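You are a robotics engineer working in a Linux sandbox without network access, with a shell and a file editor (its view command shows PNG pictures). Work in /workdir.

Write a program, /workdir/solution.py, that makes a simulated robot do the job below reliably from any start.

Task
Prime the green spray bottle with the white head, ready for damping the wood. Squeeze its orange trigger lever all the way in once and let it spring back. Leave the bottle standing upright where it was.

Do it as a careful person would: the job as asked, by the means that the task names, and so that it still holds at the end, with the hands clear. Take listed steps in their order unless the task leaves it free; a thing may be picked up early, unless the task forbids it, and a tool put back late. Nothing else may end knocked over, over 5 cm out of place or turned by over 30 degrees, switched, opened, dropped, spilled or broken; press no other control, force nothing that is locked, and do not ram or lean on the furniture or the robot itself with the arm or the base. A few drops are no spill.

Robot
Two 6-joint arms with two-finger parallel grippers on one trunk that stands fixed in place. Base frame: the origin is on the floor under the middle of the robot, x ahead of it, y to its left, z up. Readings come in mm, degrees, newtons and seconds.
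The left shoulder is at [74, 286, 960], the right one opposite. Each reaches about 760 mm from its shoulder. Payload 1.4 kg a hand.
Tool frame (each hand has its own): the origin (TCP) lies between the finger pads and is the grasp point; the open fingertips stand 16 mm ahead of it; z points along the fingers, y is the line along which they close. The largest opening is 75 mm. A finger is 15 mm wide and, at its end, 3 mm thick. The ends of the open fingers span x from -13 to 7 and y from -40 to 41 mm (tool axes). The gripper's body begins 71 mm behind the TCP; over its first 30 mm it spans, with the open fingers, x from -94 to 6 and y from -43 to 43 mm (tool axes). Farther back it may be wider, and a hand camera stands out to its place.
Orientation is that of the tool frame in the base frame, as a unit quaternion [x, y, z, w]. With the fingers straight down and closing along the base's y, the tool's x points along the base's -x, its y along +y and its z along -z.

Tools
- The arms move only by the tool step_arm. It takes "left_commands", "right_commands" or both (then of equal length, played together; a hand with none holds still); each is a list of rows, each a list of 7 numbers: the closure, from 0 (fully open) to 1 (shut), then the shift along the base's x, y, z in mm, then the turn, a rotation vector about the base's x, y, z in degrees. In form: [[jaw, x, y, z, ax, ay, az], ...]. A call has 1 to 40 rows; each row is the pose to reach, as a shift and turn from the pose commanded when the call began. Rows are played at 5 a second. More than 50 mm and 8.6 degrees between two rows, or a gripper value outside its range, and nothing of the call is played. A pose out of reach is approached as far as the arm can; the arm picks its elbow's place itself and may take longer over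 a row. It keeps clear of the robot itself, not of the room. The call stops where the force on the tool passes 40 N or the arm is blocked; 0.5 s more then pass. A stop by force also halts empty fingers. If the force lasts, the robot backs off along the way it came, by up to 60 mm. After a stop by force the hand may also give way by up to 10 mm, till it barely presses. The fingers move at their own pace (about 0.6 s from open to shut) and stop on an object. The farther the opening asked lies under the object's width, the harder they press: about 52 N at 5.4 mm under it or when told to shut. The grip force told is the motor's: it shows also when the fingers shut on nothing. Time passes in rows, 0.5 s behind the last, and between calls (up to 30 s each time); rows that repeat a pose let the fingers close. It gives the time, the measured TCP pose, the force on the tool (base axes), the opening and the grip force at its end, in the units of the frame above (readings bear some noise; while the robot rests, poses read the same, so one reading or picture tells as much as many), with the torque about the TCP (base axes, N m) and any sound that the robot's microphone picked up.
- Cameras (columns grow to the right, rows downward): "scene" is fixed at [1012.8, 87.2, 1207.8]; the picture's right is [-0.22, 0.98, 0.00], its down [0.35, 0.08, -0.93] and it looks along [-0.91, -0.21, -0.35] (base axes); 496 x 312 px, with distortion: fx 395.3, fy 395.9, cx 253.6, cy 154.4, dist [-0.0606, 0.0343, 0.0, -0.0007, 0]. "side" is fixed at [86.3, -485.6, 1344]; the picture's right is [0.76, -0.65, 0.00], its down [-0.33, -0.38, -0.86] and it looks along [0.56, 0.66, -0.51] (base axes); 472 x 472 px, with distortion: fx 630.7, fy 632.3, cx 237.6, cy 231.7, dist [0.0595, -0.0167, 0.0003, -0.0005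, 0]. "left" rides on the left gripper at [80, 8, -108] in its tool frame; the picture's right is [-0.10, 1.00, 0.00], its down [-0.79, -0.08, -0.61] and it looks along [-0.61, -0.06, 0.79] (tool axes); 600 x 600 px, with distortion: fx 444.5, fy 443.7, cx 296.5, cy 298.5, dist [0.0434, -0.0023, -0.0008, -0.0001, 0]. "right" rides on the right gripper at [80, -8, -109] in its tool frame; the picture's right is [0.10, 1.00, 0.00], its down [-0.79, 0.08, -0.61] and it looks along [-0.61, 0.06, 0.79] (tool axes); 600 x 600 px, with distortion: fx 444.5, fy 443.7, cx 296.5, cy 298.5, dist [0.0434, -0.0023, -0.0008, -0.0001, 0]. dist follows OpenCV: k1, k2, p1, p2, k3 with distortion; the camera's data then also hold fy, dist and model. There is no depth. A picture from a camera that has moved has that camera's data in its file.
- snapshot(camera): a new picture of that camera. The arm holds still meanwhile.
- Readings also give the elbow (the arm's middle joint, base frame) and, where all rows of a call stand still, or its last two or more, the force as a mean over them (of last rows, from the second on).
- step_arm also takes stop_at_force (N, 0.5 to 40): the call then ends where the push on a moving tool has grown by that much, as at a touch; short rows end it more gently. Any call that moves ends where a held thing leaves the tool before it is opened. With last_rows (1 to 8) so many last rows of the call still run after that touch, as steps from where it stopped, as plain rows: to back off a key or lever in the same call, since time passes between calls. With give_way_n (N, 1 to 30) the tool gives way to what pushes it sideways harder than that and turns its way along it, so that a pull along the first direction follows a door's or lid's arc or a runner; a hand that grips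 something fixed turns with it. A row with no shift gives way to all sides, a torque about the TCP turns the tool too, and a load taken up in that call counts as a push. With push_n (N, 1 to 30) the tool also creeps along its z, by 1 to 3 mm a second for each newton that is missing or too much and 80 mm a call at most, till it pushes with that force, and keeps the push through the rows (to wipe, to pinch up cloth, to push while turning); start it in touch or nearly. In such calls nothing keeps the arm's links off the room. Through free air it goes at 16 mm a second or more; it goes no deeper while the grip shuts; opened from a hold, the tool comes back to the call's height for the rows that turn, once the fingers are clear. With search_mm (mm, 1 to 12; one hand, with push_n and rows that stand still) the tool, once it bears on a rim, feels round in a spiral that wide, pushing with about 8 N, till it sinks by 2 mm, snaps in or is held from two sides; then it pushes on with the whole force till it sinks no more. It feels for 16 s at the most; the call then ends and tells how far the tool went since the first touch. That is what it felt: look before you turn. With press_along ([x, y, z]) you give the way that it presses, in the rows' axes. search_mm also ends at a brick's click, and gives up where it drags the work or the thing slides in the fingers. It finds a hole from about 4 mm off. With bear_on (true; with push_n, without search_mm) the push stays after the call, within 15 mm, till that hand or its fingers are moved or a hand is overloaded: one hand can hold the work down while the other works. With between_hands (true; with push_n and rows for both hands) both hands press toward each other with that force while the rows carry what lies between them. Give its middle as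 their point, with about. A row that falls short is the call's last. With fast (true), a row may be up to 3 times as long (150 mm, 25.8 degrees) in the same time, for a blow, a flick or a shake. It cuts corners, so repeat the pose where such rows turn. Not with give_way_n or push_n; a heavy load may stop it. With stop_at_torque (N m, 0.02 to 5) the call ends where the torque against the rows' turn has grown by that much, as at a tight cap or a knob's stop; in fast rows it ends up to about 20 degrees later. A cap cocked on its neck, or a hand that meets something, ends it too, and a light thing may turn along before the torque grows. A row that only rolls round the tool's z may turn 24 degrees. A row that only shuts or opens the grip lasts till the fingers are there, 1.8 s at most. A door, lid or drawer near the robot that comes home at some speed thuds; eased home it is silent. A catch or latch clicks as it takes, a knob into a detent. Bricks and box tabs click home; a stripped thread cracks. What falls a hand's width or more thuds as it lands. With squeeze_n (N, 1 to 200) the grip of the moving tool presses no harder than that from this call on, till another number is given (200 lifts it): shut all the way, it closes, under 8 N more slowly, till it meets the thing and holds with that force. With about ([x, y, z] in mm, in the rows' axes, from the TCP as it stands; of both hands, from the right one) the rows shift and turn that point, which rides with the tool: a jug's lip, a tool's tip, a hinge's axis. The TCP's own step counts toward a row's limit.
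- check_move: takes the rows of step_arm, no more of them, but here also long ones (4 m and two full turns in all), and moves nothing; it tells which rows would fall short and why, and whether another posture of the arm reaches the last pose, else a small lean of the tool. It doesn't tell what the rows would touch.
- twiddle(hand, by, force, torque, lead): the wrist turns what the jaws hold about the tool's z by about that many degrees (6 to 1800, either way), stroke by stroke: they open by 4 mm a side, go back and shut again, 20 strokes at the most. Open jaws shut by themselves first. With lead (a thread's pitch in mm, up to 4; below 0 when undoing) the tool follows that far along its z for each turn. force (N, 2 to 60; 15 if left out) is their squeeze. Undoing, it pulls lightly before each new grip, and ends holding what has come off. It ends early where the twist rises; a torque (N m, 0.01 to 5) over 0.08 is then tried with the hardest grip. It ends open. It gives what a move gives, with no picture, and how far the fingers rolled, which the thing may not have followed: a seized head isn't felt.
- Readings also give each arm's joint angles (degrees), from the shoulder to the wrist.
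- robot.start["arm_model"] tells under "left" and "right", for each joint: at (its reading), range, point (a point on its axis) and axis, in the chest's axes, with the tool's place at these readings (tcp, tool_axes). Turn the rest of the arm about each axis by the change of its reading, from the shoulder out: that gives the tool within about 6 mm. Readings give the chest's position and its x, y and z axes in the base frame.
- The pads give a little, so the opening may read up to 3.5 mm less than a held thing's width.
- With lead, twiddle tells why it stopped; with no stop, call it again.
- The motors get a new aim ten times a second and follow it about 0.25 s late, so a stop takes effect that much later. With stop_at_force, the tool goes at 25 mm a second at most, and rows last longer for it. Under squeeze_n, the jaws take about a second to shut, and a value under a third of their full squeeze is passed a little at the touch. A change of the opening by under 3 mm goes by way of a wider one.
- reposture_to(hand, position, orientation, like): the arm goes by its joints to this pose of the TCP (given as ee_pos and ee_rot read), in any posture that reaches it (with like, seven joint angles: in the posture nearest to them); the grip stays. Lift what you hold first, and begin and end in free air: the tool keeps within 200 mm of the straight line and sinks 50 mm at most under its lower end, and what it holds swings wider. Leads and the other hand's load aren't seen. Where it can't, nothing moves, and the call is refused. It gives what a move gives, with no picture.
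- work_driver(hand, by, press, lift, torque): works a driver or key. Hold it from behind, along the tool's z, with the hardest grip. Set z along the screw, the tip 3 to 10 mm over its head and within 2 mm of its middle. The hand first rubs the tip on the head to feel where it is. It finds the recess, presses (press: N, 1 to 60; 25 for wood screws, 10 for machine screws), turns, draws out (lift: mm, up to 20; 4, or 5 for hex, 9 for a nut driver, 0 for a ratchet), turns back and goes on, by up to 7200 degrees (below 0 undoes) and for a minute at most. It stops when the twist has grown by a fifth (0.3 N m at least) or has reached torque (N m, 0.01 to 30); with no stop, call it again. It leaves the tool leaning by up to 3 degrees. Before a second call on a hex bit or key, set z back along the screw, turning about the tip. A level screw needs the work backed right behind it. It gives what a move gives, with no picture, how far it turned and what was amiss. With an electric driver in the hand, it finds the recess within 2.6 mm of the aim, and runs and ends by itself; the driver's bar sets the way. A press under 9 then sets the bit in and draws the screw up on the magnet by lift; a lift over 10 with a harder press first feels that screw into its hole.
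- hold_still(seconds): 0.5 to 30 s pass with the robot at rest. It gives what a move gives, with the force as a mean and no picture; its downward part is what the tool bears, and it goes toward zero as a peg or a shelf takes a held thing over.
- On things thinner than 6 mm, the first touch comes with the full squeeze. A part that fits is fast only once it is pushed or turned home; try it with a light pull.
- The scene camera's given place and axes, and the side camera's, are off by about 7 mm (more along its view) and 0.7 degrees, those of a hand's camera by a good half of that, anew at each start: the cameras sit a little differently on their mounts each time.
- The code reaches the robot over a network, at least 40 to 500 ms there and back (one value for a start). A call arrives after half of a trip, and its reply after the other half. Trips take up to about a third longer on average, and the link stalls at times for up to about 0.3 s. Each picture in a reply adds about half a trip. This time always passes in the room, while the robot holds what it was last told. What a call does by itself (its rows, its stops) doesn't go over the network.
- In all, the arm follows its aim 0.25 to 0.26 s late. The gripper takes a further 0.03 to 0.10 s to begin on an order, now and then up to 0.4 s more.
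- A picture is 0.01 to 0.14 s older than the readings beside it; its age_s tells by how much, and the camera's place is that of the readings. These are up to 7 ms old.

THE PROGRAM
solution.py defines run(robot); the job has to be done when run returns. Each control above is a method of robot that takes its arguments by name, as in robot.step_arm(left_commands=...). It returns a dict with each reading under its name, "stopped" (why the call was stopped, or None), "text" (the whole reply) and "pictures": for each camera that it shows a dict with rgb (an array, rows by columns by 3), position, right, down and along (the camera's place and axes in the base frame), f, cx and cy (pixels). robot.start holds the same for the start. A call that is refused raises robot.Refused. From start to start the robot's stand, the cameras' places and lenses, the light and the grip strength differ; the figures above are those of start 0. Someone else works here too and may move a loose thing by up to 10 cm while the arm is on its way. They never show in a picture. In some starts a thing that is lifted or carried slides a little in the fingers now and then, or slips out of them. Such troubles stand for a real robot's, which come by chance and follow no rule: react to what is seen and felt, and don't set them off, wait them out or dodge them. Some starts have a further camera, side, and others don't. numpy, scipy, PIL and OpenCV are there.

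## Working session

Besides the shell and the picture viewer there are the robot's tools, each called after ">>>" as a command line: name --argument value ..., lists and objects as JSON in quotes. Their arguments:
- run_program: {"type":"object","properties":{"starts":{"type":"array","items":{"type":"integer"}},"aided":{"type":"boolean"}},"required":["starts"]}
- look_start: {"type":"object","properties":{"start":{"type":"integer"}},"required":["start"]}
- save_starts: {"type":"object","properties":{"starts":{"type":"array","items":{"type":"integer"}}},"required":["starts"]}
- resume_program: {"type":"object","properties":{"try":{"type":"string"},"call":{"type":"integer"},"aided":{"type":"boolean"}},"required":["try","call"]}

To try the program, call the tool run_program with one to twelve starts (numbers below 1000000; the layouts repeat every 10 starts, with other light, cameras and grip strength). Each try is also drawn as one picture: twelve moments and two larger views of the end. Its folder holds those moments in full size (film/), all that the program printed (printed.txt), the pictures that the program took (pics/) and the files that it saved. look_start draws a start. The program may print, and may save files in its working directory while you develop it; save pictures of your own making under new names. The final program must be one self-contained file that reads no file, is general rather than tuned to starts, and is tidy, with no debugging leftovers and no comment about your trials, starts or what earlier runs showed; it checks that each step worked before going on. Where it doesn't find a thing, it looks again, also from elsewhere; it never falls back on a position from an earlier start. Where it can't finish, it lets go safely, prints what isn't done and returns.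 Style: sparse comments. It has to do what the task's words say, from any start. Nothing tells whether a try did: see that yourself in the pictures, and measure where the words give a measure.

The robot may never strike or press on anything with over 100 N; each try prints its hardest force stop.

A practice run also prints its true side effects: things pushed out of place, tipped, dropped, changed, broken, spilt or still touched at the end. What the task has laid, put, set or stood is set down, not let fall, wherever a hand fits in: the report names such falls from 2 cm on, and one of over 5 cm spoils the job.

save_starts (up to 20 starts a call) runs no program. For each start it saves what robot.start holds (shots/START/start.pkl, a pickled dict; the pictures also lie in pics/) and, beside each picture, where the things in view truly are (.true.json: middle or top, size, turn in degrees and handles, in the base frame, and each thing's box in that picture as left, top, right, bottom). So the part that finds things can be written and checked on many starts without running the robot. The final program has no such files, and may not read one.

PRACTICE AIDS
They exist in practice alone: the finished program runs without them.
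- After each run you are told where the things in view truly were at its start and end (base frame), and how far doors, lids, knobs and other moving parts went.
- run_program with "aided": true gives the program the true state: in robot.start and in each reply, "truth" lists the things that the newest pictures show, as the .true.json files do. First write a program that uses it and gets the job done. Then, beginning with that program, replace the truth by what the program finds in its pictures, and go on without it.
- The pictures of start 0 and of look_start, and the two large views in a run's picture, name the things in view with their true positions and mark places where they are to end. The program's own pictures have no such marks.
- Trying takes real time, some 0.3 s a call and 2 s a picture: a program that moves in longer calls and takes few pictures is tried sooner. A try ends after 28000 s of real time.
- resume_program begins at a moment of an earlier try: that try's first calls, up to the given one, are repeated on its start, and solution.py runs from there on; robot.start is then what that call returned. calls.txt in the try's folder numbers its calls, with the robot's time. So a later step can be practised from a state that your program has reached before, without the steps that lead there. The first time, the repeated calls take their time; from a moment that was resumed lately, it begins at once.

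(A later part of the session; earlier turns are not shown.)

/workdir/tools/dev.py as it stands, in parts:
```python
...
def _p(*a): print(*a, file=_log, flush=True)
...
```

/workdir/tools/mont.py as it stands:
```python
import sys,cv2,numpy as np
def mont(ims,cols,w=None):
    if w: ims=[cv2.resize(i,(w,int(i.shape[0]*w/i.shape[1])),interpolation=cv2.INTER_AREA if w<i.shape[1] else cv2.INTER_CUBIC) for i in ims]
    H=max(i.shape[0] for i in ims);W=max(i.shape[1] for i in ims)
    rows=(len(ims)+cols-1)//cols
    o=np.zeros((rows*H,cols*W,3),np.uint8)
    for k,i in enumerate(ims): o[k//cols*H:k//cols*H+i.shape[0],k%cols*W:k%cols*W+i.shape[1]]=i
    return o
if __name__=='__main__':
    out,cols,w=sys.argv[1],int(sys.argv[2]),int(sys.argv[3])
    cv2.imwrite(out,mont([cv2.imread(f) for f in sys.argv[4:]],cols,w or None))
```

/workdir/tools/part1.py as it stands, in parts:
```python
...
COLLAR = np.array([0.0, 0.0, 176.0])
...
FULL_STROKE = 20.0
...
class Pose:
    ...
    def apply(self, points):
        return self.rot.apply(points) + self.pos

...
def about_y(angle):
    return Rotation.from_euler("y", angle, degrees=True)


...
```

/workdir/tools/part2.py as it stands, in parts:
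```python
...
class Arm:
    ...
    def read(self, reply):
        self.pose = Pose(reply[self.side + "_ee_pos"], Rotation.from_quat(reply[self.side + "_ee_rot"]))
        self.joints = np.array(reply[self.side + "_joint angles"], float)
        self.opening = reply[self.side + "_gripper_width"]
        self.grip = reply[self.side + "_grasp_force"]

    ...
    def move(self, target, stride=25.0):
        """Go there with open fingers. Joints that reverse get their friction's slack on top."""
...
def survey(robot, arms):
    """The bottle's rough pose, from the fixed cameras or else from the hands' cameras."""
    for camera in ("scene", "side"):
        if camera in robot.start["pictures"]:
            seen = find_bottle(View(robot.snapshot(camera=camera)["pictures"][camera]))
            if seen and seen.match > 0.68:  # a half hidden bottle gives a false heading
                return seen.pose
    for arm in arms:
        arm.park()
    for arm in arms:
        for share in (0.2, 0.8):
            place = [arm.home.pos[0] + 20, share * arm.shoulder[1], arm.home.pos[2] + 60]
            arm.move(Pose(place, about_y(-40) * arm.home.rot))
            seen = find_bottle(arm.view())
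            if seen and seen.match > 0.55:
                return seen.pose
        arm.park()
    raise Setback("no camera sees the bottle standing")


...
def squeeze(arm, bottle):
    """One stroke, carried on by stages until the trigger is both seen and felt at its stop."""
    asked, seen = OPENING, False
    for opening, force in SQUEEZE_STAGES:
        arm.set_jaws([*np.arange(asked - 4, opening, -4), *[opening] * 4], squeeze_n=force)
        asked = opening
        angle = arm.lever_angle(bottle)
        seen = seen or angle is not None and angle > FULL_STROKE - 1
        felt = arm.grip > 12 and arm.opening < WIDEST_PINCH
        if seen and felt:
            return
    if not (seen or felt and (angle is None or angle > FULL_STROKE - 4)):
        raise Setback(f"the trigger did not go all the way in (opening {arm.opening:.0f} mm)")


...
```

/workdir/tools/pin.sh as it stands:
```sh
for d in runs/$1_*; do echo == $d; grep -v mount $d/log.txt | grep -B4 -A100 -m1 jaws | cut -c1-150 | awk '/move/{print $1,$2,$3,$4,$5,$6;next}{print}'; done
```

>>> run_program --starts '[7,22,3]'

```text
start 7: the program ran to its end; ended at 50 s after 21 calls; force stops 0; side effects: none; picture: runs/017_start7/film.png
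truly, at the start (base frame, mm): water spray bottle trigger middle [665.0, -11.0, 980.0], turned to -0.0 degrees (shut 0.0, open 20.0); water spray bottle middle [665.0, -42.0, 912.0], turned -90.0 degrees
truly, at the end (base frame, mm): water spray bottle trigger middle [664.0, -9.0, 980.0], turned to -0.0 degrees (shut 0.0, open 20.0); water spray bottle middle [665.0, -40.0, 912.0], turned -88.0 degrees; right long clamp screw handle middle [906.0, -127.0, 852.0], turned to -0.0 degrees (shut -3024.0, open 1080.0); left long clamp screw handle middle [901.0, 182.0, 852.0], turned to 0.0 degrees (shut -3888.0, open 216.0)
truly, parts that move: water spray bottle trigger turns from 0 (shut) to 20 (open) degrees: -0 at the start, -0 to 20 on the way, -0 at the end; right long clamp screw handle turns from -3024 (shut) to 1080 (open) degrees: -0 at the start, -0 to -0 on the way, -0 at the end; left long clamp screw handle turns from -3888 (shut) to 216 (open) degrees: 0 at the start, 0 to 0 on the way, 0 at the end; right long clamp clutch tab turns from 0 (shut) to 9 (open) degrees: -0 at the start, -0 to -0 on the way, -0 at the end; right long clamp sliding jaw slides from 68 (shut) to 1000 (open) mm: 871.4 at the start, 871.4 to 871.4 on the way, 871.4 at the end; left long clamp clutch tab turns from 0 (shut) to 9 (open) degrees: -0 at the start, -0 to -0 on the way, -0 at the end; left long clamp sliding jaw slides from 68 (shut) to 1000 (open) mm: 876.5 at the start, 876.5 to 876.5 on the way, 876.5 at the end; left long clamp swivel pad slides from -27 (shut) to 2 (open) mm: 0 at the start, 0 to 0 on the way, 0 at the end
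Done: the trigger went all the way in once and sprang back; the bottle stands.

start 22: the program ran to its end; ended at 50 s after 23 calls; force stops 0; side effects: none; picture: runs/017_start22/film.png
truly, at the start (base frame, mm): water spray bottle trigger middle [565.0, -11.0, 980.0], turned to -0.0 degrees (shut 0.0, open 20.0); water spray bottle middle [565.0, -42.0, 912.0], turned -90.0 degrees
truly, at the end (base frame, mm): water spray bottle trigger middle [565.0, -8.0, 980.0], turned to -0.0 degrees (shut 0.0, open 20.0); water spray bottle middle [565.0, -39.0, 912.0], turned -89.0 degrees
truly, parts that move: water spray bottle trigger turns from 0 (shut) to 20 (open) degrees: -0 at the start, -0 to 20 on the way, -0 at the end; right long clamp screw handle turns from -3024 (shut) to 1080 (open) degrees: -0 at the start, -0 to -0 on the way, -0 at the end; left long clamp screw handle turns from -3888 (shut) to 216 (open) degrees: 0 at the start, 0 to 0 on the way, 0 at the end; right long clamp swivel pad slides from -21 (shut) to 8 (open) mm: -0 at the start, -0 to -0 on the way, -0 at the end
Done: the trigger went all the way in once and sprang back; the bottle stands.

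start 3: the program ran to its end; ended at 63 s after 25 calls; force stops 0; side effects: none; picture: runs/017_start3/film.png
truly, at the start (base frame, mm): water spray bottle trigger middle [565.0, -61.0, 980.0], turned to -0.0 degrees (shut 0.0, open 20.0); water spray bottle middle [565.0, -92.0, 912.0], turned -90.0 degrees
truly, at the end (base frame, mm): water spray bottle trigger middle [562.0, -60.0, 980.0], turned to -0.0 degrees (shut 0.0, open 20.0); water spray bottle middle [565.0, -91.0, 912.0], turned -85.0 degrees; left long clamp screw handle middle [801.0, 132.0, 852.0], turned to 0.0 degrees (shut -3888.0, open 216.0)
truly, parts that move: water spray bottle trigger turns from 0 (shut) to 20 (open) degrees: -0 at the start, -0 to 20 on the way, -0 at the end; right long clamp screw handle turns from -3024 (shut) to 1080 (open) degrees: -0 at the start, -0 to -0 on the way, -0 at the end; left long clamp screw handle turns from -3888 (shut) to 216 (open) degrees: 0 at the start, 0 to 0 on the way, 0 at the end; right long clamp clutch tab turns from 0 (shut) to 9 (open) degrees: -0 at the start, -0 to -0 on the way, -0 at the end; right long clamp sliding jaw slides from 68 (shut) to 1000 (open) mm: 871.4 at the start, 871.4 to 871.4 on the way, 871.4 at the end; right long clamp swivel pad slides from -21 (shut) to 8 (open) mm: -0 at the start, -0 to -0 on the way, -0 at the end; near cross clamp sliding jaw slides from 68 (shut) to 1000 (open) mm: 458.2 at the start, 458.2 to 458.2 on the way, 458.2 at the end
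Done: the trigger went all the way in once and sprang back; the bottle stands.
```

```bash
cd /workdir && sh tools/pin.sh 017
```

```text
== runs/017_start22
move right [565.2 -35.3 947. ]
look gap 7.3 up -0.1 side -0.6 edge -6.4 askew [-0.6 -0.4  0.4] match 0.70 [572.9 -49.4 962. ] [87.2  1.5 -3.3]
move right [573. -34.6 948.1] err
look gap -0.3 up 0.5 side 0.8 edge 0.7 askew [-0.6 -0.4 -0. ] match 0.76 [573.  -49.1 962.5] [87.5  1.8 -3.4]
   jaws [573.8 -38.1 945.2] 52.0 29.2 None
lever 21.2
   jaws [574.5 -34.  945.5] 75.0 0.1 None
lever -0.2
move right [442.5 -18.1 943.6] err
look gap 128.8 up -0.1 side 4.3 edge -109.6 askew [-0.3  0.  -1. ] match 0.75 [570.8 -49.8 960. ] [88.8  0.9 -4.3]
== runs/017_start3
move right [564.7 -85.6 964.3] err
look gap 2.6 up -0.5 side 0.4 edge -2.7 askew [-0.7  0.5 -1.3] match 0.74 [ 568.6 -100.6  978.9] [91.1  1.3 -0.5]
move right [568.3 -86.2 964.1] err
look gap 2.0 up -0.4 side -0.4 edge -2.1 askew [-1.3  0.5  0.2] match 0.84 [ 571.2 -100.6  978.5] [89.7 -0.2  0.1]
   jaws [569.6 -89.7 962.2] 52.4 23.5 None
lever 21.8
   jaws [570.1 -86.3 961.4] 74.3 0.1 None
lever -0.2
move right [438.8 -75.8 964.9] err
look gap 119.4 up 0.4 side 7.2 edge -101.1 askew [-0.5  0.3 -4.8] match 0.80 [560.5 -97.  978.8] [95.1 -2.4 -0.4]
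== runs/017_start7
move right [638.3 -32.9 973.5] err
look gap 15.7 up 1.4 side -0.7 edge -11.9 askew [ 0.2 -0.3  0.1] match 0.74 [654.7 -49.5 984.6] [89.  -4.8  5.2]
move right [651.6 -32.9 973.9] err
look gap 3.1 up 2.3 side 0.4 edge -0.4 askew [ 0.  -0.3  0.3] match 0.85 [655.3 -49.3 984.2] [88.8 -5.   5.2]
   jaws [652.5 -35.4 972.7] 52.1 26.7 None
lever 21.2
   jaws [653.3 -33.  971.4] 74.4 0.1 None
lever -0.3
move right [524.1 -20. 968.8] err
look gap 127.0 up -7.1 side 3.5 edge -115.1 askew [-0.5  0.5 -2.7] match 0.86 [652.3 -46.6 987.1] [91.9 -3.2  5.5]
```

```bash
cd /workdir && sed -i 's/seen = seen or angle is not None and angle > FULL_STROKE - 1/seen = seen or angle is not None and angle >= FULL_STROKE/' tools/part2.py && cat > /tmp/hack.py <<'E'
import os, re
_m = re.search(r'start(\d+)', os.getcwd()); _n = int(_m.group(1)) if _m else -1
_p('cwd', os.getcwd(), _n)
_survey, _calls = survey, []
def survey(robot, arms):
    _calls.append(1)
    if _n in (23, 24, 25):
        for c in ('scene', 'side'): robot.start['pictures'].pop(c, None)
    pose = _survey(robot, arms)
    _p('survey', pose.apply(COLLAR), pose.rot.as_euler('zyx', degrees=True))
    if len(_calls) == 1 and _n in (26, 27):
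        pose.pos += {26: [70, 70, 0], 27: [0, -100, 0]}[_n]
    return pose
_look2, _looks = Arm.look, []
def _hlook(self, last=None):
    _looks.append(1)
    if _n == 28 and len(_looks) == 3:
        self.move(Pose(self.pose.pos + [0, 90, 0], self.pose.rot))
        last = last._replace(pose=Pose(last.pose.pos + [0, 90, 0], last.pose.rot))
    return _look2(self, last)
Arm.look = _hlook
E
cat tools/part1.py tools/part2.py tools/dev.py /tmp/hack.py > solution.py
```

```text
(no output)
```

>>> run_program --starts '[23]'

```text
start 23: the program ran to its end; ended at 56 s after 26 calls; force stops 0; side effects: none; picture: runs/018_start23/film.png
truly, at the start (base frame, mm): water spray bottle trigger middle [565.0, -61.0, 980.0], turned to -0.0 degrees (shut 0.0, open 20.0); water spray bottle middle [565.0, -92.0, 912.0], turned -90.0 degrees
truly, at the end (base frame, mm): water spray bottle trigger middle [565.0, -58.0, 980.0], turned to -0.0 degrees (shut 0.0, open 20.0); water spray bottle middle [565.0, -89.0, 912.0], turned -90.0 degrees; right long clamp screw handle middle [806.0, -177.0, 852.0], turned to -0.0 degrees (shut -3024.0, open 1080.0); left long clamp screw handle middle [801.0, 132.0, 852.0], turned to 0.0 degrees (shut -3888.0, open 216.0)
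truly, parts that move: water spray bottle trigger turns from 0 (shut) to 20 (open) degrees: -0 at the start, -0 to 20 on the way, -0 at the end; right long clamp screw handle turns from -3024 (shut) to 1080 (open) degrees: -0 at the start, -0 to -0 on the way, -0 at the end; left long clamp screw handle turns from -3888 (shut) to 216 (open) degrees: 0 at the start, 0 to 0 on the way, 0 at the end; right long clamp clutch tab turns from 0 (shut) to 9 (open) degrees: -0 at the start, -0 to -0 on the way, -0 at the end; right long clamp sliding jaw slides from 68 (shut) to 1000 (open) mm: 871.4 at the start, 871.4 to 871.4 on the way, 871.4 at the end; left long clamp clutch tab turns from 0 (shut) to 9 (open) degrees: -0 at the start, -0 to -0 on the way, -0 at the end; right long clamp swivel pad slides from -21 (shut) to 8 (open) mm: -0 at the start, -0 to -0 on the way, -0 at the end; left long clamp sliding jaw slides from 68 (shut) to 1000 (open) mm: 876.5 at the start, 876.5 to 876.5 on the way, 876.5 at the end
Done: the trigger went all the way in once and sprang back; the bottle stands.
```

```bash
cd /workdir && cut -c1-160 runs/018_start23/log.txt
```

```text
cwd /workdir/runs/018_start23 23
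   move left [ 282.6  301.5 1017.4] err [0.4 1.4 0.1] [ 0.2 -0.2  0.5] [ -0.6 -14.4   0.  107.8  71.5  89.5  -0.5]
   move right [ 331.2 -301.2 1016.9] err [ 0.2 -1.3  0.2] [-0.3 -0.4 -0.3] [-0.2 -4.3  0.  99.6 69.3 89.9 -0.2]
   move left [ 281.1   59.6 1056.4] err [-1.1 -0.4 -0.9] [-0.3  0.3 -1. ] [ 57.8  -3.8   0.   94.7  64.  121.7  49.3]
mount [-4.1 -1.   5.7  0.1 -0.   0.1] 2.9
survey [ 560.7 -116.   986.2] [85.5 -0.9 -1.8]
   move left [ 281.6  303.6 1016.5] err [-0.6  3.5 -0.8] [ 0.4 -0.5  0.4] [ -1.1 -14.9   0.  108.5  71.1  89.5  -1.1]
   move right [393.8 -72.  968.5] err [0.6 1.8 3.1] [ 0.7 -0.2  0.4] [ 53.7   3.5   0.  132.  -15.2 149.7  25.7]
mount [ 1.  -1.7  0.   0.1  0.2  0.7] 0.5
look gap 166.4 up 11.6 side -0.2 edge -129.9 askew [-0.3 14.8 -5.1] match 0.79 [561.1 -98.2 976.4] [90.9  0.4  1. ]
   move right [444.1 -75.4 957. ] err [ 0.4 -0.3  0.2] [-0.5 -0.1 -0.1] [ 46.3  12.5   0.  136.7 -47.4 139.9   9.5]
look gap 117.3 up 1.0 side 4.3 edge -98.7 askew [-0.3  7.6 -1.2] match 0.78 [ 562.6 -100.5  975.4] [92.1 -0.7  1.2]
   move right [494.4 -80.2 957.9] err [0.6 2.  2.1] [ 0.2 -0.1 -0. ] [ 40.2  22.5   0.  132.7 -63.8 133.1   2.3]
look gap 67.5 up 1.7 side -1.3 edge -55.6 askew [-0.4  0.9  2.8] match 0.70 [ 562.5 -100.7  975.5] [89.3 -3.3  1.9]
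   move right [524.9 -82.8 955.8] err [ 0.2 -1.  -0.3] [-0.1  0.   0.1] [ 37.8  27.7   0.  126.1 -63.6 133.3   1.9]
look gap 37.2 up -0.8 side -1.2 edge -32.5 askew [0.2 0.  0.4] match 0.82 [ 562.8 -100.6  976.1] [89.  -3.1  1.7]
   move right [540.7 -81.8 957.8] err [-1.   1.5  1.2] [-0.2 -0.1 -0. ] [ 36.5  29.4   0.  122.5 -61.8 132.1   1.8]
look gap 21.0 up 1.6 side 0.9 edge -16.3 askew [-0.  -0.1  0.7] match 0.82 [ 562.2 -100.2  975.7] [88.7 -2.8  1.7]
   move right [557.2 -85.  956. ] err [ 0.7 -0.6 -0.2] [-0.2  0.   0. ] [ 34.8  31.5   0.  119.4 -60.8 130.4   1.7]
look gap 4.0 up -0.2 side -0.1 edge -3.6 askew [ 0.4 -0.1 -0.7] match 0.81 [ 562.2 -100.3  975.9] [90.1 -0.3  1.2]
   move right [561.4 -85.  955.9] err [ 0.   0.3 -0.1] [0. 0. 0.] [ 34.4  32.    0.  118.4 -60.3 130.    1.7]
look gap 0.0 up -0.3 side 0.4 edge -0.4 askew [ 0.3 -0.1 -0.6] match 0.79 [ 562.4 -100.4  975.9] [90.  -0.4  1.2]
   jaws [562.3 -88.3 954.5] 51.5 23.2 None
lever 21.2
   jaws [563.  -85.5 953.7] 74.7 0.0 None
lever -0.1
   move right [432.6 -71.8 954.8] err [-1.   1.2 -0.3] [ 0.4 -0.   0.2] [ 49.4  18.3   0.  141.2 -68.4 144.7   2.3]
look gap 127.9 up -0.6 side 0.8 edge -109.3 askew [-0.2  0.5 -1.8] match 0.78 [561.6 -95.6 974.6] [91.5 -3.6  1.9]
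```

>>> run_program --starts '[24,25,26,27,28]'

```text
start 24: the program ran to its end; ended at 75 s after 30 calls; force stops 0; side effects: none; picture: runs/019_start24/film.png
truly, at the start (base frame, mm): water spray bottle trigger middle [665.0, -11.0, 980.0], turned to -0.0 degrees (shut 0.0, open 20.0); water spray bottle middle [665.0, -42.0, 912.0], turned -90.0 degrees
truly, at the end (base frame, mm): water spray bottle trigger middle [665.0, -9.0, 980.0], turned to -0.0 degrees (shut 0.0, open 20.0); water spray bottle middle [665.0, -39.0, 912.0], turned -90.0 degrees; right long clamp screw handle middle [906.0, -127.0, 852.0], turned to -0.0 degrees (shut -3024.0, open 1080.0); left long clamp screw handle middle [901.0, 182.0, 852.0], turned to 0.0 degrees (shut -3888.0, open 216.0)
truly, parts that move: water spray bottle trigger turns from 0 (shut) to 20 (open) degrees: -0 at the start, -0 to 20 on the way, -0 at the end; right long clamp screw handle turns from -3024 (shut) to 1080 (open) degrees: -0 at the start, -0 to -0 on the way, -0 at the end; left long clamp screw handle turns from -3888 (shut) to 216 (open) degrees: 0 at the start, 0 to 0 on the way, 0 at the end; right long clamp clutch tab turns from 0 (shut) to 9 (open) degrees: -0 at the start, -0 to -0 on the way, -0 at the end; right long clamp sliding jaw slides from 68 (shut) to 1000 (open) mm: 871.4 at the start, 871.4 to 871.4 on the way, 871.4 at the end; left long clamp clutch tab turns from 0 (shut) to 9 (open) degrees: -0 at the start, -0 to -0 on the way, -0 at the end; left long clamp sliding jaw slides from 68 (shut) to 1000 (open) mm: 876.5 at the start, 876.5 to 876.5 on the way, 876.5 at the end; left long clamp swivel pad slides from -27 (shut)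 to 2 (open) mm: 0 at the start, 0 to 0 on the way, 0 at the end
Done: the trigger went all the way in once and sprang back; the bottle stands.

start 25: the program ran to its end; ended at 61 s after 24 calls; force stops 0; side effects: none; picture: runs/019_start25/film.png
truly, at the start (base frame, mm): water spray bottle trigger middle [565.0, -11.0, 980.0], turned to -0.0 degrees (shut 0.0, open 20.0); water spray bottle middle [565.0, -42.0, 912.0], turned -90.0 degrees
truly, at the end (base frame, mm): water spray bottle trigger middle [565.0, -10.0, 980.0], turned to -0.0 degrees (shut 0.0, open 20.0); water spray bottle middle [565.0, -40.0, 912.0], turned -90.0 degrees; right long clamp screw handle middle [806.0, -127.0, 852.0], turned to -0.0 degrees (shut -3024.0, open 1080.0); left long clamp screw handle middle [801.0, 182.0, 852.0], turned to 0.0 degrees (shut -3888.0, open 216.0)
truly, parts that move: water spray bottle trigger turns from 0 (shut) to 20 (open) degrees: -0 at the start, -0 to 20 on the way, -0 at the end; right long clamp screw handle turns from -3024 (shut) to 1080 (open) degrees: -0 at the start, -0 to -0 on the way, -0 at the end; left long clamp screw handle turns from -3888 (shut) to 216 (open) degrees: 0 at the start, 0 to 0 on the way, 0 at the end; right long clamp clutch tab turns from 0 (shut) to 9 (open) degrees: -0 at the start, -0 to -0 on the way, -0 at the end; right long clamp sliding jaw slides from 68 (shut) to 1000 (open) mm: 871.4 at the start, 871.4 to 871.4 on the way, 871.4 at the end; left long clamp clutch tab turns from 0 (shut) to 9 (open) degrees: -0 at the start, -0 to -0 on the way, -0 at the end; left long clamp sliding jaw slides from 68 (shut) to 1000 (open) mm: 876.5 at the start, 876.5 to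 876.5 on the way, 876.5 at the end; left long clamp swivel pad slides from -27 (shut) to 2 (open) mm: 0 at the start, 0 to 0 on the way, 0 at the end
Done: the trigger went all the way in once and sprang back; the bottle stands.

start 26: the program ran to its end; ended at 45 s after 21 calls; force stops 0; side effects: none; picture: runs/019_start26/film.png
truly, at the start (base frame, mm): water spray bottle trigger middle [565.0, -61.0, 980.0], turned to -0.0 degrees (shut 0.0, open 20.0); water spray bottle middle [565.0, -92.0, 912.0], turned -90.0 degrees
truly, at the end (base frame, mm): water spray bottle trigger middle [565.0, -58.0, 980.0], turned to -0.0 degrees (shut 0.0, open 20.0); water spray bottle middle [565.0, -89.0, 912.0], turned -90.0 degrees; right long clamp screw handle middle [806.0, -177.0, 852.0], turned to -0.0 degrees (shut -3024.0, open 1080.0); left long clamp screw handle middle [801.0, 132.0, 852.0], turned to 0.0 degrees (shut -3888.0, open 216.0)
truly, parts that move: water spray bottle trigger turns from 0 (shut) to 20 (open) degrees: -0 at the start, -0 to 20 on the way, -0 at the end; left long clamp screw handle turns from -3888 (shut) to 216 (open) degrees: 0 at the start, 0 to 0 on the way, 0 at the end; right long clamp screw handle turns from -3024 (shut) to 1080 (open) degrees: -0 at the start, -0 to -0 on the way, -0 at the end; left long clamp clutch tab turns from 0 (shut) to 9 (open) degrees: -0 at the start, -0 to -0 on the way, -0 at the end; left long clamp sliding jaw slides from 68 (shut) to 1000 (open) mm: 876.5 at the start, 876.5 to 876.5 on the way, 876.5 at the end; right long clamp sliding jaw slides from 68 (shut) to 1000 (open) mm: 871.4 at the start, 871.4 to 871.4 on the way, 871.4 at the end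; left long clamp swivel pad slides from -27 (shut) to 2 (open) mm: 0 at the start, 0 to 0 on the way, 0 at the end
Done: the trigger went all the way in once and sprang back; the bottle stands.

start 27: the program ran to its end; ended at 48 s after 23 calls; force stops 0; side effects: none; picture: runs/019_start27/film.png
truly, at the start (base frame, mm): water spray bottle trigger middle [665.0, -11.0, 980.0], turned to -0.0 degrees (shut 0.0, open 20.0); water spray bottle middle [665.0, -42.0, 912.0], turned -90.0 degrees
truly, at the end (base frame, mm): water spray bottle trigger middle [665.0, -8.0, 980.0], turned to -0.0 degrees (shut 0.0, open 20.0); water spray bottle middle [665.0, -38.0, 912.0], turned -90.0 degrees; left long clamp screw handle middle [901.0, 182.0, 852.0], turned to 0.0 degrees (shut -3888.0, open 216.0)
truly, parts that move: water spray bottle trigger turns from 0 (shut) to 20 (open) degrees: -0 at the start, -0 to 20 on the way, -0 at the end; right long clamp screw handle turns from -3024 (shut) to 1080 (open) degrees: -0 at the start, -0 to -0 on the way, -0 at the end; left long clamp screw handle turns from -3888 (shut) to 216 (open) degrees: 0 at the start, 0 to 0 on the way, 0 at the end; right long clamp clutch tab turns from 0 (shut) to 9 (open) degrees: -0 at the start, -0 to -0 on the way, -0 at the end; right long clamp sliding jaw slides from 68 (shut) to 1000 (open) mm: 871.4 at the start, 871.4 to 871.4 on the way, 871.4 at the end; left long clamp clutch tab turns from 0 (shut) to 9 (open) degrees: -0 at the start, -0 to -0 on the way, -0 at the end; left long clamp sliding jaw slides from 68 (shut) to 1000 (open) mm: 876.5 at the start, 876.5 to 876.5 on the way, 876.5 at the end; left long clamp swivel pad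 slides from -27 (shut) to 2 (open) mm: 0 at the start, 0 to 0 on the way, 0 at the end
Done: the trigger went all the way in once and sprang back; the bottle stands.

start 28: the program ran to its end; ended at 83 s after 35 calls; force stops 0; side effects: none; picture: runs/019_start28/film.png
truly, at the start (base frame, mm): water spray bottle trigger middle [565.0, -11.0, 980.0], turned to -0.0 degrees (shut 0.0, open 20.0); water spray bottle middle [565.0, -42.0, 912.0], turned -90.0 degrees
truly, at the end (base frame, mm): water spray bottle trigger middle [564.0, -5.0, 980.0], turned to -0.0 degrees (shut 0.0, open 20.0); water spray bottle middle [565.0, -35.0, 912.0], turned -89.0 degrees; left long clamp screw handle middle [801.0, 182.0, 852.0], turned to 0.0 degrees (shut -3888.0, open 216.0)
truly, parts that move: water spray bottle trigger turns from 0 (shut) to 20 (open) degrees: -0 at the start, -0 to 20 on the way, -0 at the end; right long clamp screw handle turns from -3024 (shut) to 1080 (open) degrees: -0 at the start, -0 to -0 on the way, -0 at the end; left long clamp screw handle turns from -3888 (shut) to 216 (open) degrees: 0 at the start, 0 to 0 on the way, 0 at the end; right long clamp clutch tab turns from 0 (shut) to 9 (open) degrees: -0 at the start, -0 to -0 on the way, -0 at the end; right long clamp sliding jaw slides from 68 (shut) to 1000 (open) mm: 871.4 at the start, 871.4 to 871.4 on the way, 871.4 at the end; left long clamp clutch tab turns from 0 (shut) to 9 (open) degrees: -0 at the start, -0 to -0 on the way, -0 at the end; left long clamp sliding jaw slides from 68 (shut) to 1000 (open) mm: 876.5 at the start, 876.5 to 876.5 on the way, 876.5 at the end; left long clamp swivel pad slides from -27 (shut) to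 2 (open) mm: 0 at the start, 0 to 0 on the way, 0 at the end
Setback: the hand's camera does not see the bottle standing.
Done: the trigger went all the way in once and sprang back; the bottle stands.
```

```bash
cd /workdir && for d in runs/019_*; do echo == $d; cut -c1-125 $d/log.txt | awk '/move/{print $1,$2,$3,$4,$5,$6,$7,$8,$9,$10,$11;next}{print}' | head -n 17; grep -A1 -m1 jaws $d/log.txt; done
```

```text
== runs/019_start24
cwd /workdir/runs/019_start24 24
move left [ 279.1 302. 1016.7] err [ 0.3 1.8 -0.1]
move right [ 313.9 -300.3 1016.9] err [ 1.6 -0.5 0.3]
move left [ 278.5 60.4 1055.5] err [-0.3 0.4 -1.3] [-0.4
mount [-2.6  0.4 -0.1 -0.  -0.6 -0.3] 0.6
move left [ 277.6 242.2 1058.8] err [-1.2 2. 2. ]
move left [ 279.1 300. 1014.7] err [ 0.3 -0.2 -2.1]
move right [ 309.8 -61.4 1055.2] err [-2.5 -1.4 -1.4] [0.1
mount [-0.2 -1.8  0.1 -0.4 -0.   1.5] 1.4
survey [663.7 -53.  966.6] [93.4 -0.5 -1.2]
move right [492.7 -32.6 947.6] err [0.8 1.4 1.6] [0.1 0.
look gap 177.3 up 2.1 side 2.5 edge -148.6 askew [ 0.6 15.  -1.1] match 0.77 [672.  -51.4 966.3] [94.2  2.1 -1.5]
move right [543.1 -34.6 946.7] err [0.4 1.2 1. ] [-0.
look gap 127.8 up 1.1 side -3.1 edge -107.5 askew [-0.3  9.1  1.2] match 0.74 [672.6 -50.8 965.9] [92.7 -0.8 -0.8]
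move right [593.7 -33.2 946. ] err [0.5 0.3 0.4] [
look gap 76.5 up -0.0 side -5.9 edge -65.0 askew [-0.1  2.5  3.8] match 0.56 [671.  -50.4 966.1] [88.6 -3.  -0.4]
move right [628.6 -31.2 946.5] err [ 0. -0. 0.5] [
   jaws [671.5 -39.1 945.5] 51.5 26.9 None
lever 21.3
== runs/019_start25
cwd /workdir/runs/019_start25 25
move left [ 281.2 301.3 1017.8] err [1.3 1.3 0.8] [-0.2
move right [ 308.2 -301.8 1016.8] err [ 1. -1.8 -0.4]
move left [ 278.2 62. 1055.8] err [-1.7 2. -1.2] [
mount [-3.  -2.4  5.6  0.3  0.2  0.6] 2.9
survey [559.9 -45.5 960.6] [87.2  1.6 -1.2]
move left [ 278.9 303.1 1016.1] err [-1. 3.1 -0.9] [
move right [390.1 -8.1 940.2] err [-1. 0.3 0.2] [0.2 0.1
mount [ 1.6  2.6  1.1 -0.4  0.5 -0.8] 1.1
look gap 161.9 up -22.4 side 8.9 edge -160.1 askew [-4.9 15.  -4.5] match 0.70 [553.4 -41.2 979.2] [92.8 -0.5  5.1]
move right [442. -18.2 973.4] err [ 2.2 2.6 12. ]
look gap 112.1 up 4.1 side 6.1 edge -91.3 askew [1.8 5.9 0.6] match 0.77 [555.6 -44.1 986.8] [92.9 -0.9  4.8]
move right [492.5 -24.9 962.7] err [ 0.8 0.8 -5.8] [-0.9
look gap 61.3 up -6.1 side 1.5 edge -58.2 askew [-1.   1.1  1.9] match 0.67 [554.8 -47.7 986.8] [90.8 -5.6  5. ]
move right [520. -28.4 967.7] err [ 0.1 0.6 -0.7] [-0.1
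look gap 34.1 up -0.3 side 1.7 edge -29.3 askew [0.2 0.1 0.3] match 0.66 [555.1 -48.7 986.4] [90.8 -5.3  4.8]
move right [535.6 -31.5 968.8] err [-0.2 -0.3 1.1] [ 0.2
   jaws [552.7 -36.7 966.2] 51.3 24.5 None
lever 21.3
== runs/019_start26
cwd /workdir/runs/019_start26 26
survey [571.1 -92.8 982.8] [90.3  0.2  0.5]
move left [ 290.1 302.4 1018.6] err [0.3 2.1 1.2] [
move right [471.8 5.6 967.4] err [ 1.2 -0.3 4.4] [
mount [ 5.  -0.4 -3.9 -0.   0.5 -0.1] 2.4
look gap 94.5 up 4.6 side 78.9 edge -75.7 askew [-3.3 14.3  1.5] match 0.81 [559.6 -97.2 972.6] [89.7 -1.5  5.7]
move right [465.5 -71.2 953.6] err [ 0.9 0.9 -1.4] [-0.2
look gap 94.3 up -11.0 side 5.5 edge -91.1 askew [0.3 4.9 0. ] match 0.58 [ 560.1 -102.   981.7] [90.2 -2.3  5.6]
move right [507.2 -80.7 967. ] err [-0.1 0.5 3.3] [
look gap 52.7 up 3.3 side -1.3 edge -41.5 askew [-0.2 -0.5  1.1] match 0.67 [ 560.4 -101.2  981.7] [89.  -5.1  6. ]
move right [529.6 -81.5 964.6] err [-1.3 0. 0.9] [ 0.
look gap 30.5 up 1.1 side 0.1 edge -24.9 askew [ 0.  -0.1  0.5] match 0.71 [ 560.5 -101.4  981.6] [88.7 -4.8  6. ]
move right [546.6 -83.3 962.6] err [ 1.1 -0.1 -0.8] [-0.
look gap 12.9 up -0.4 side 0.4 edge -11.4 askew [ 0.  -0.1  0.4] match 0.65 [ 560.  -101.8  981.2] [88.6 -4.3  6. ]
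move right [559.6 -84.2 964.2] err [-0.3 1. 1.8] [0. 0.
look gap 0.3 up 1.4 side 1.0 edge 1.1 askew [ 0.2 -0.1 -0. ] match 0.74 [ 560.5 -101.7  981.1] [89.1 -3.8  5.9]
   jaws [560.  -87.9 961. ] 51.5 27.4 None
   jaws [560.  -87.9 961. ] 51.5 27.4 None
lever 21.3
== runs/019_start27
cwd /workdir/runs/019_start27 27
survey [668.3 -45.6 979.9] [90.7 -0.  -0.2]
move left [ 326.7 302.2 1016.6] err [ 0.5 2.3 -0.1]
move right [ 497.9 -117.9 965.1] err [0.3 0.4 5.3] [
mount [-3.7 -0.3  1.3  0.2 -0.6  0. ] 1.1
look gap 157.8 up -11.2 side -90.1 edge -145.3 askew [-2.  14.2 -1. ] match 0.89 [661.3 -51.4 999.9] [92.5  0.   3.4]
move right [503.5 -29.8 981.9] err [ 1.6 -1.1 0.3] [-0.2
look gap 149.9 up 8.0 side -5.9 edge -119.4 askew [-0.9 13.2  1.2] match 0.86 [655.  -47.3 992. ] [92.  -0.2  4.8]
move right [553.3 -24.5 975.1] err [-0.4 1.4 1.1] [ 0.3
look gap 100.3 up 3.2 side 5.1 edge -82.1 askew [0.5 5.3 0.1] match 0.86 [654.9 -50.2 989.4] [92.3 -1.2  4.9]
move right [598. -31.1 973. ] err [-0.1 0.3 1.9] [
look gap 54.6 up 3.3 side -2.0 edge -43.1 askew [-0.3  0.1  2.8] match 0.90 [653.4 -50.4 988.1] [89.4 -4.1  5.1]
move right [623.5 -30.2 968.4] err [ 0.9 1. -1.3] [-0.1
look gap 29.6 up 0.5 side 0.8 edge -24.6 askew [-0.4 -0.   0.9] match 0.58 [653.5 -50.6 986. ] [88.8 -5.8  5.4]
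move right [639.1 -33. 968.8] err [-0.2 -0.4 1.1] [ 0.1
look gap 14.5 up 1.1 side -0.8 edge -11.2 askew [-0.2 -0.1  0.3] match 0.76 [654.3 -50.  986.2] [89.2 -5.7  5.3]
move right [652.7 -33.3 969.3] err [0.4 0.3 0.5] [0. 0.
   jaws [653.5 -36.5 968.1] 51.8 27.1 None
lever 21.3
== runs/019_start28
cwd /workdir/runs/019_start28 28
survey [555.5 -54.1 983.1] [89.1  0.5  0.1]
move left [ 331.6 302.8 1017.3] err [ 1.6 2.8 -0.2]
move right [384.8 -20.8 965.8] err [-0.8 1.1 2.7] [ 0.8
mount [ 0.2 -1.6  1.2 -0.2  0.2  1.2] 1.0
look gap 174.5 up 5.6 side 2.0 edge -142.8 askew [-2.2 14.9 -0.2] match 0.80 [559.6 -53.  977.7] [90.2  0.4  4.5]
move right [435. -27.9 961.3] err [ 0.5 -1.4 1.5] [-0.7
look gap 124.8 up 2.9 side 4.2 edge -103.2 askew [-0.4  8.1 -1.4] match 0.74 [561.1 -54.  975.9] [92.2  0.8  4.8]
move right [483.5 -36.7 952.7] err [-1.2 -2.4 -5. ] [-0.5
move right [482.7 53.2 953.6] err [-0.8 -0.1 0.9] [ 0.2
move right [353.6 60.6 958.3] err [ 0.6 1.6 -2. ]
move right [ 303.5 -301.5 1019.5] err [ 0.3 -1.5 2.7]
survey [556.  -54.3 983.2] [89.5  0.6  0.1]
move right [385.7 -26.4 957.1] err [-0.1 -2.9 -6.2] [-0.2 0.9
look gap 174.2 up -3.5 side -0.2 edge -151.6 askew [-3.3 15.8 -0.9] match 0.87 [560.9 -53.9 978.2] [91.2 -0.   4.4]
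move right [437. -27.4 965.7] err [1.4 2.4 5.5] [ 0.
look gap 123.0 up 7.2 side 4.9 edge -97.4 askew [ 0.3  8.2 -0.8] match 0.72 [561.3 -53.6 976. ] [92.3  0.5  4.7]
   jaws [560.9 -36.6 954.2] 51.3 28.3 None
lever 21.0
```

```bash
cd /workdir && python tools/mont.py /tmp/m.png 5 380 $(ls runs/019_start24/pics/*_left.png | sed -n 2,3p) $(ls runs/019_start24/pics/*_right.png | sed -n 2p) $(ls runs/019_start25/pics/*_left.png | sed -n 2p) $(ls runs/019_start28/pics/*_right.png | sed -n 4p)
```

```text
(no output)
```

View /tmp/m.png

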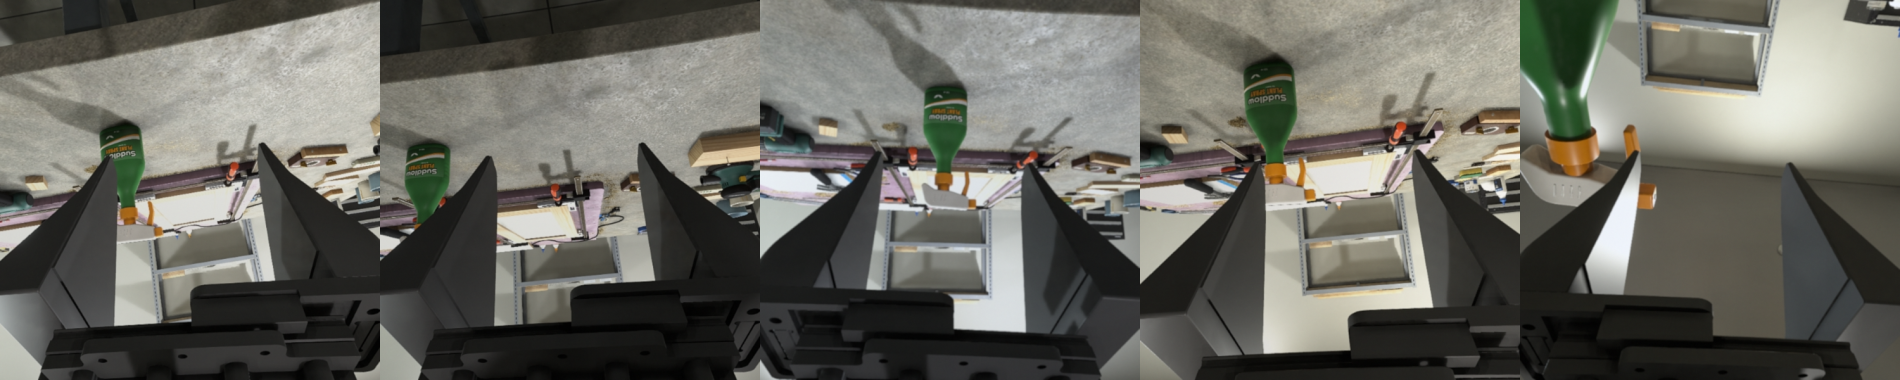

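```bash
cd /workdir && python - <<'E'
p=open('tools/part2.py').read()
p=p.replace('about_y(-40)','about_y(-25)')
p=p.replace('''        seen = seen or angle is not None and angle >= FULL_STROKE
''','''        seen = seen or (angle is not None and angle >= FULL_STROKE)
''')
p=p.replace('''    if not (seen or felt and (angle is None or angle > FULL_STROKE - 4)):
''','''    seen_short = angle is not None and angle < FULL_STROKE - 4
    if not seen and (seen_short or not felt):
''')
open('tools/part2.py','w').write(p)
E
cat > /tmp/hack.py <<'E'
import os, re
_n = int(re.search(r'start(\d+)', os.getcwd()).group(1))
_survey = survey
def survey(robot, arms):
    _p('cams', list(robot.start['pictures']))
    if _n in (30, 31, 32):
        for c in ('scene', 'side'): robot.start['pictures'].pop(c, None)
    pose = _survey(robot, arms)
    _p('survey', pose.apply(COLLAR), pose.rot.as_euler('zyx', degrees=True))
    return pose
E
cat tools/part1.py tools/part2.py tools/dev.py /tmp/hack.py > solution.py
cat > tools/brief.sh <<'E'
for d in runs/$1_*; do echo "== $d $(grep -m1 cams $d/log.txt) looks $(grep -c look $d/log.txt) mounts $(grep mount $d/log.txt | awk '{printf "%s ", $NF}') minmatch $(grep look $d/log.txt | sed 's/.*match //' | cut -c1-4 | sort | head -n1)"; grep survey $d/log.txt; grep -B1 -m1 jaws $d/log.txt | cut -c1-85; grep lever $d/log.txt | tr '\n' ' '; echo; done
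E
```

```text
(no output)
```

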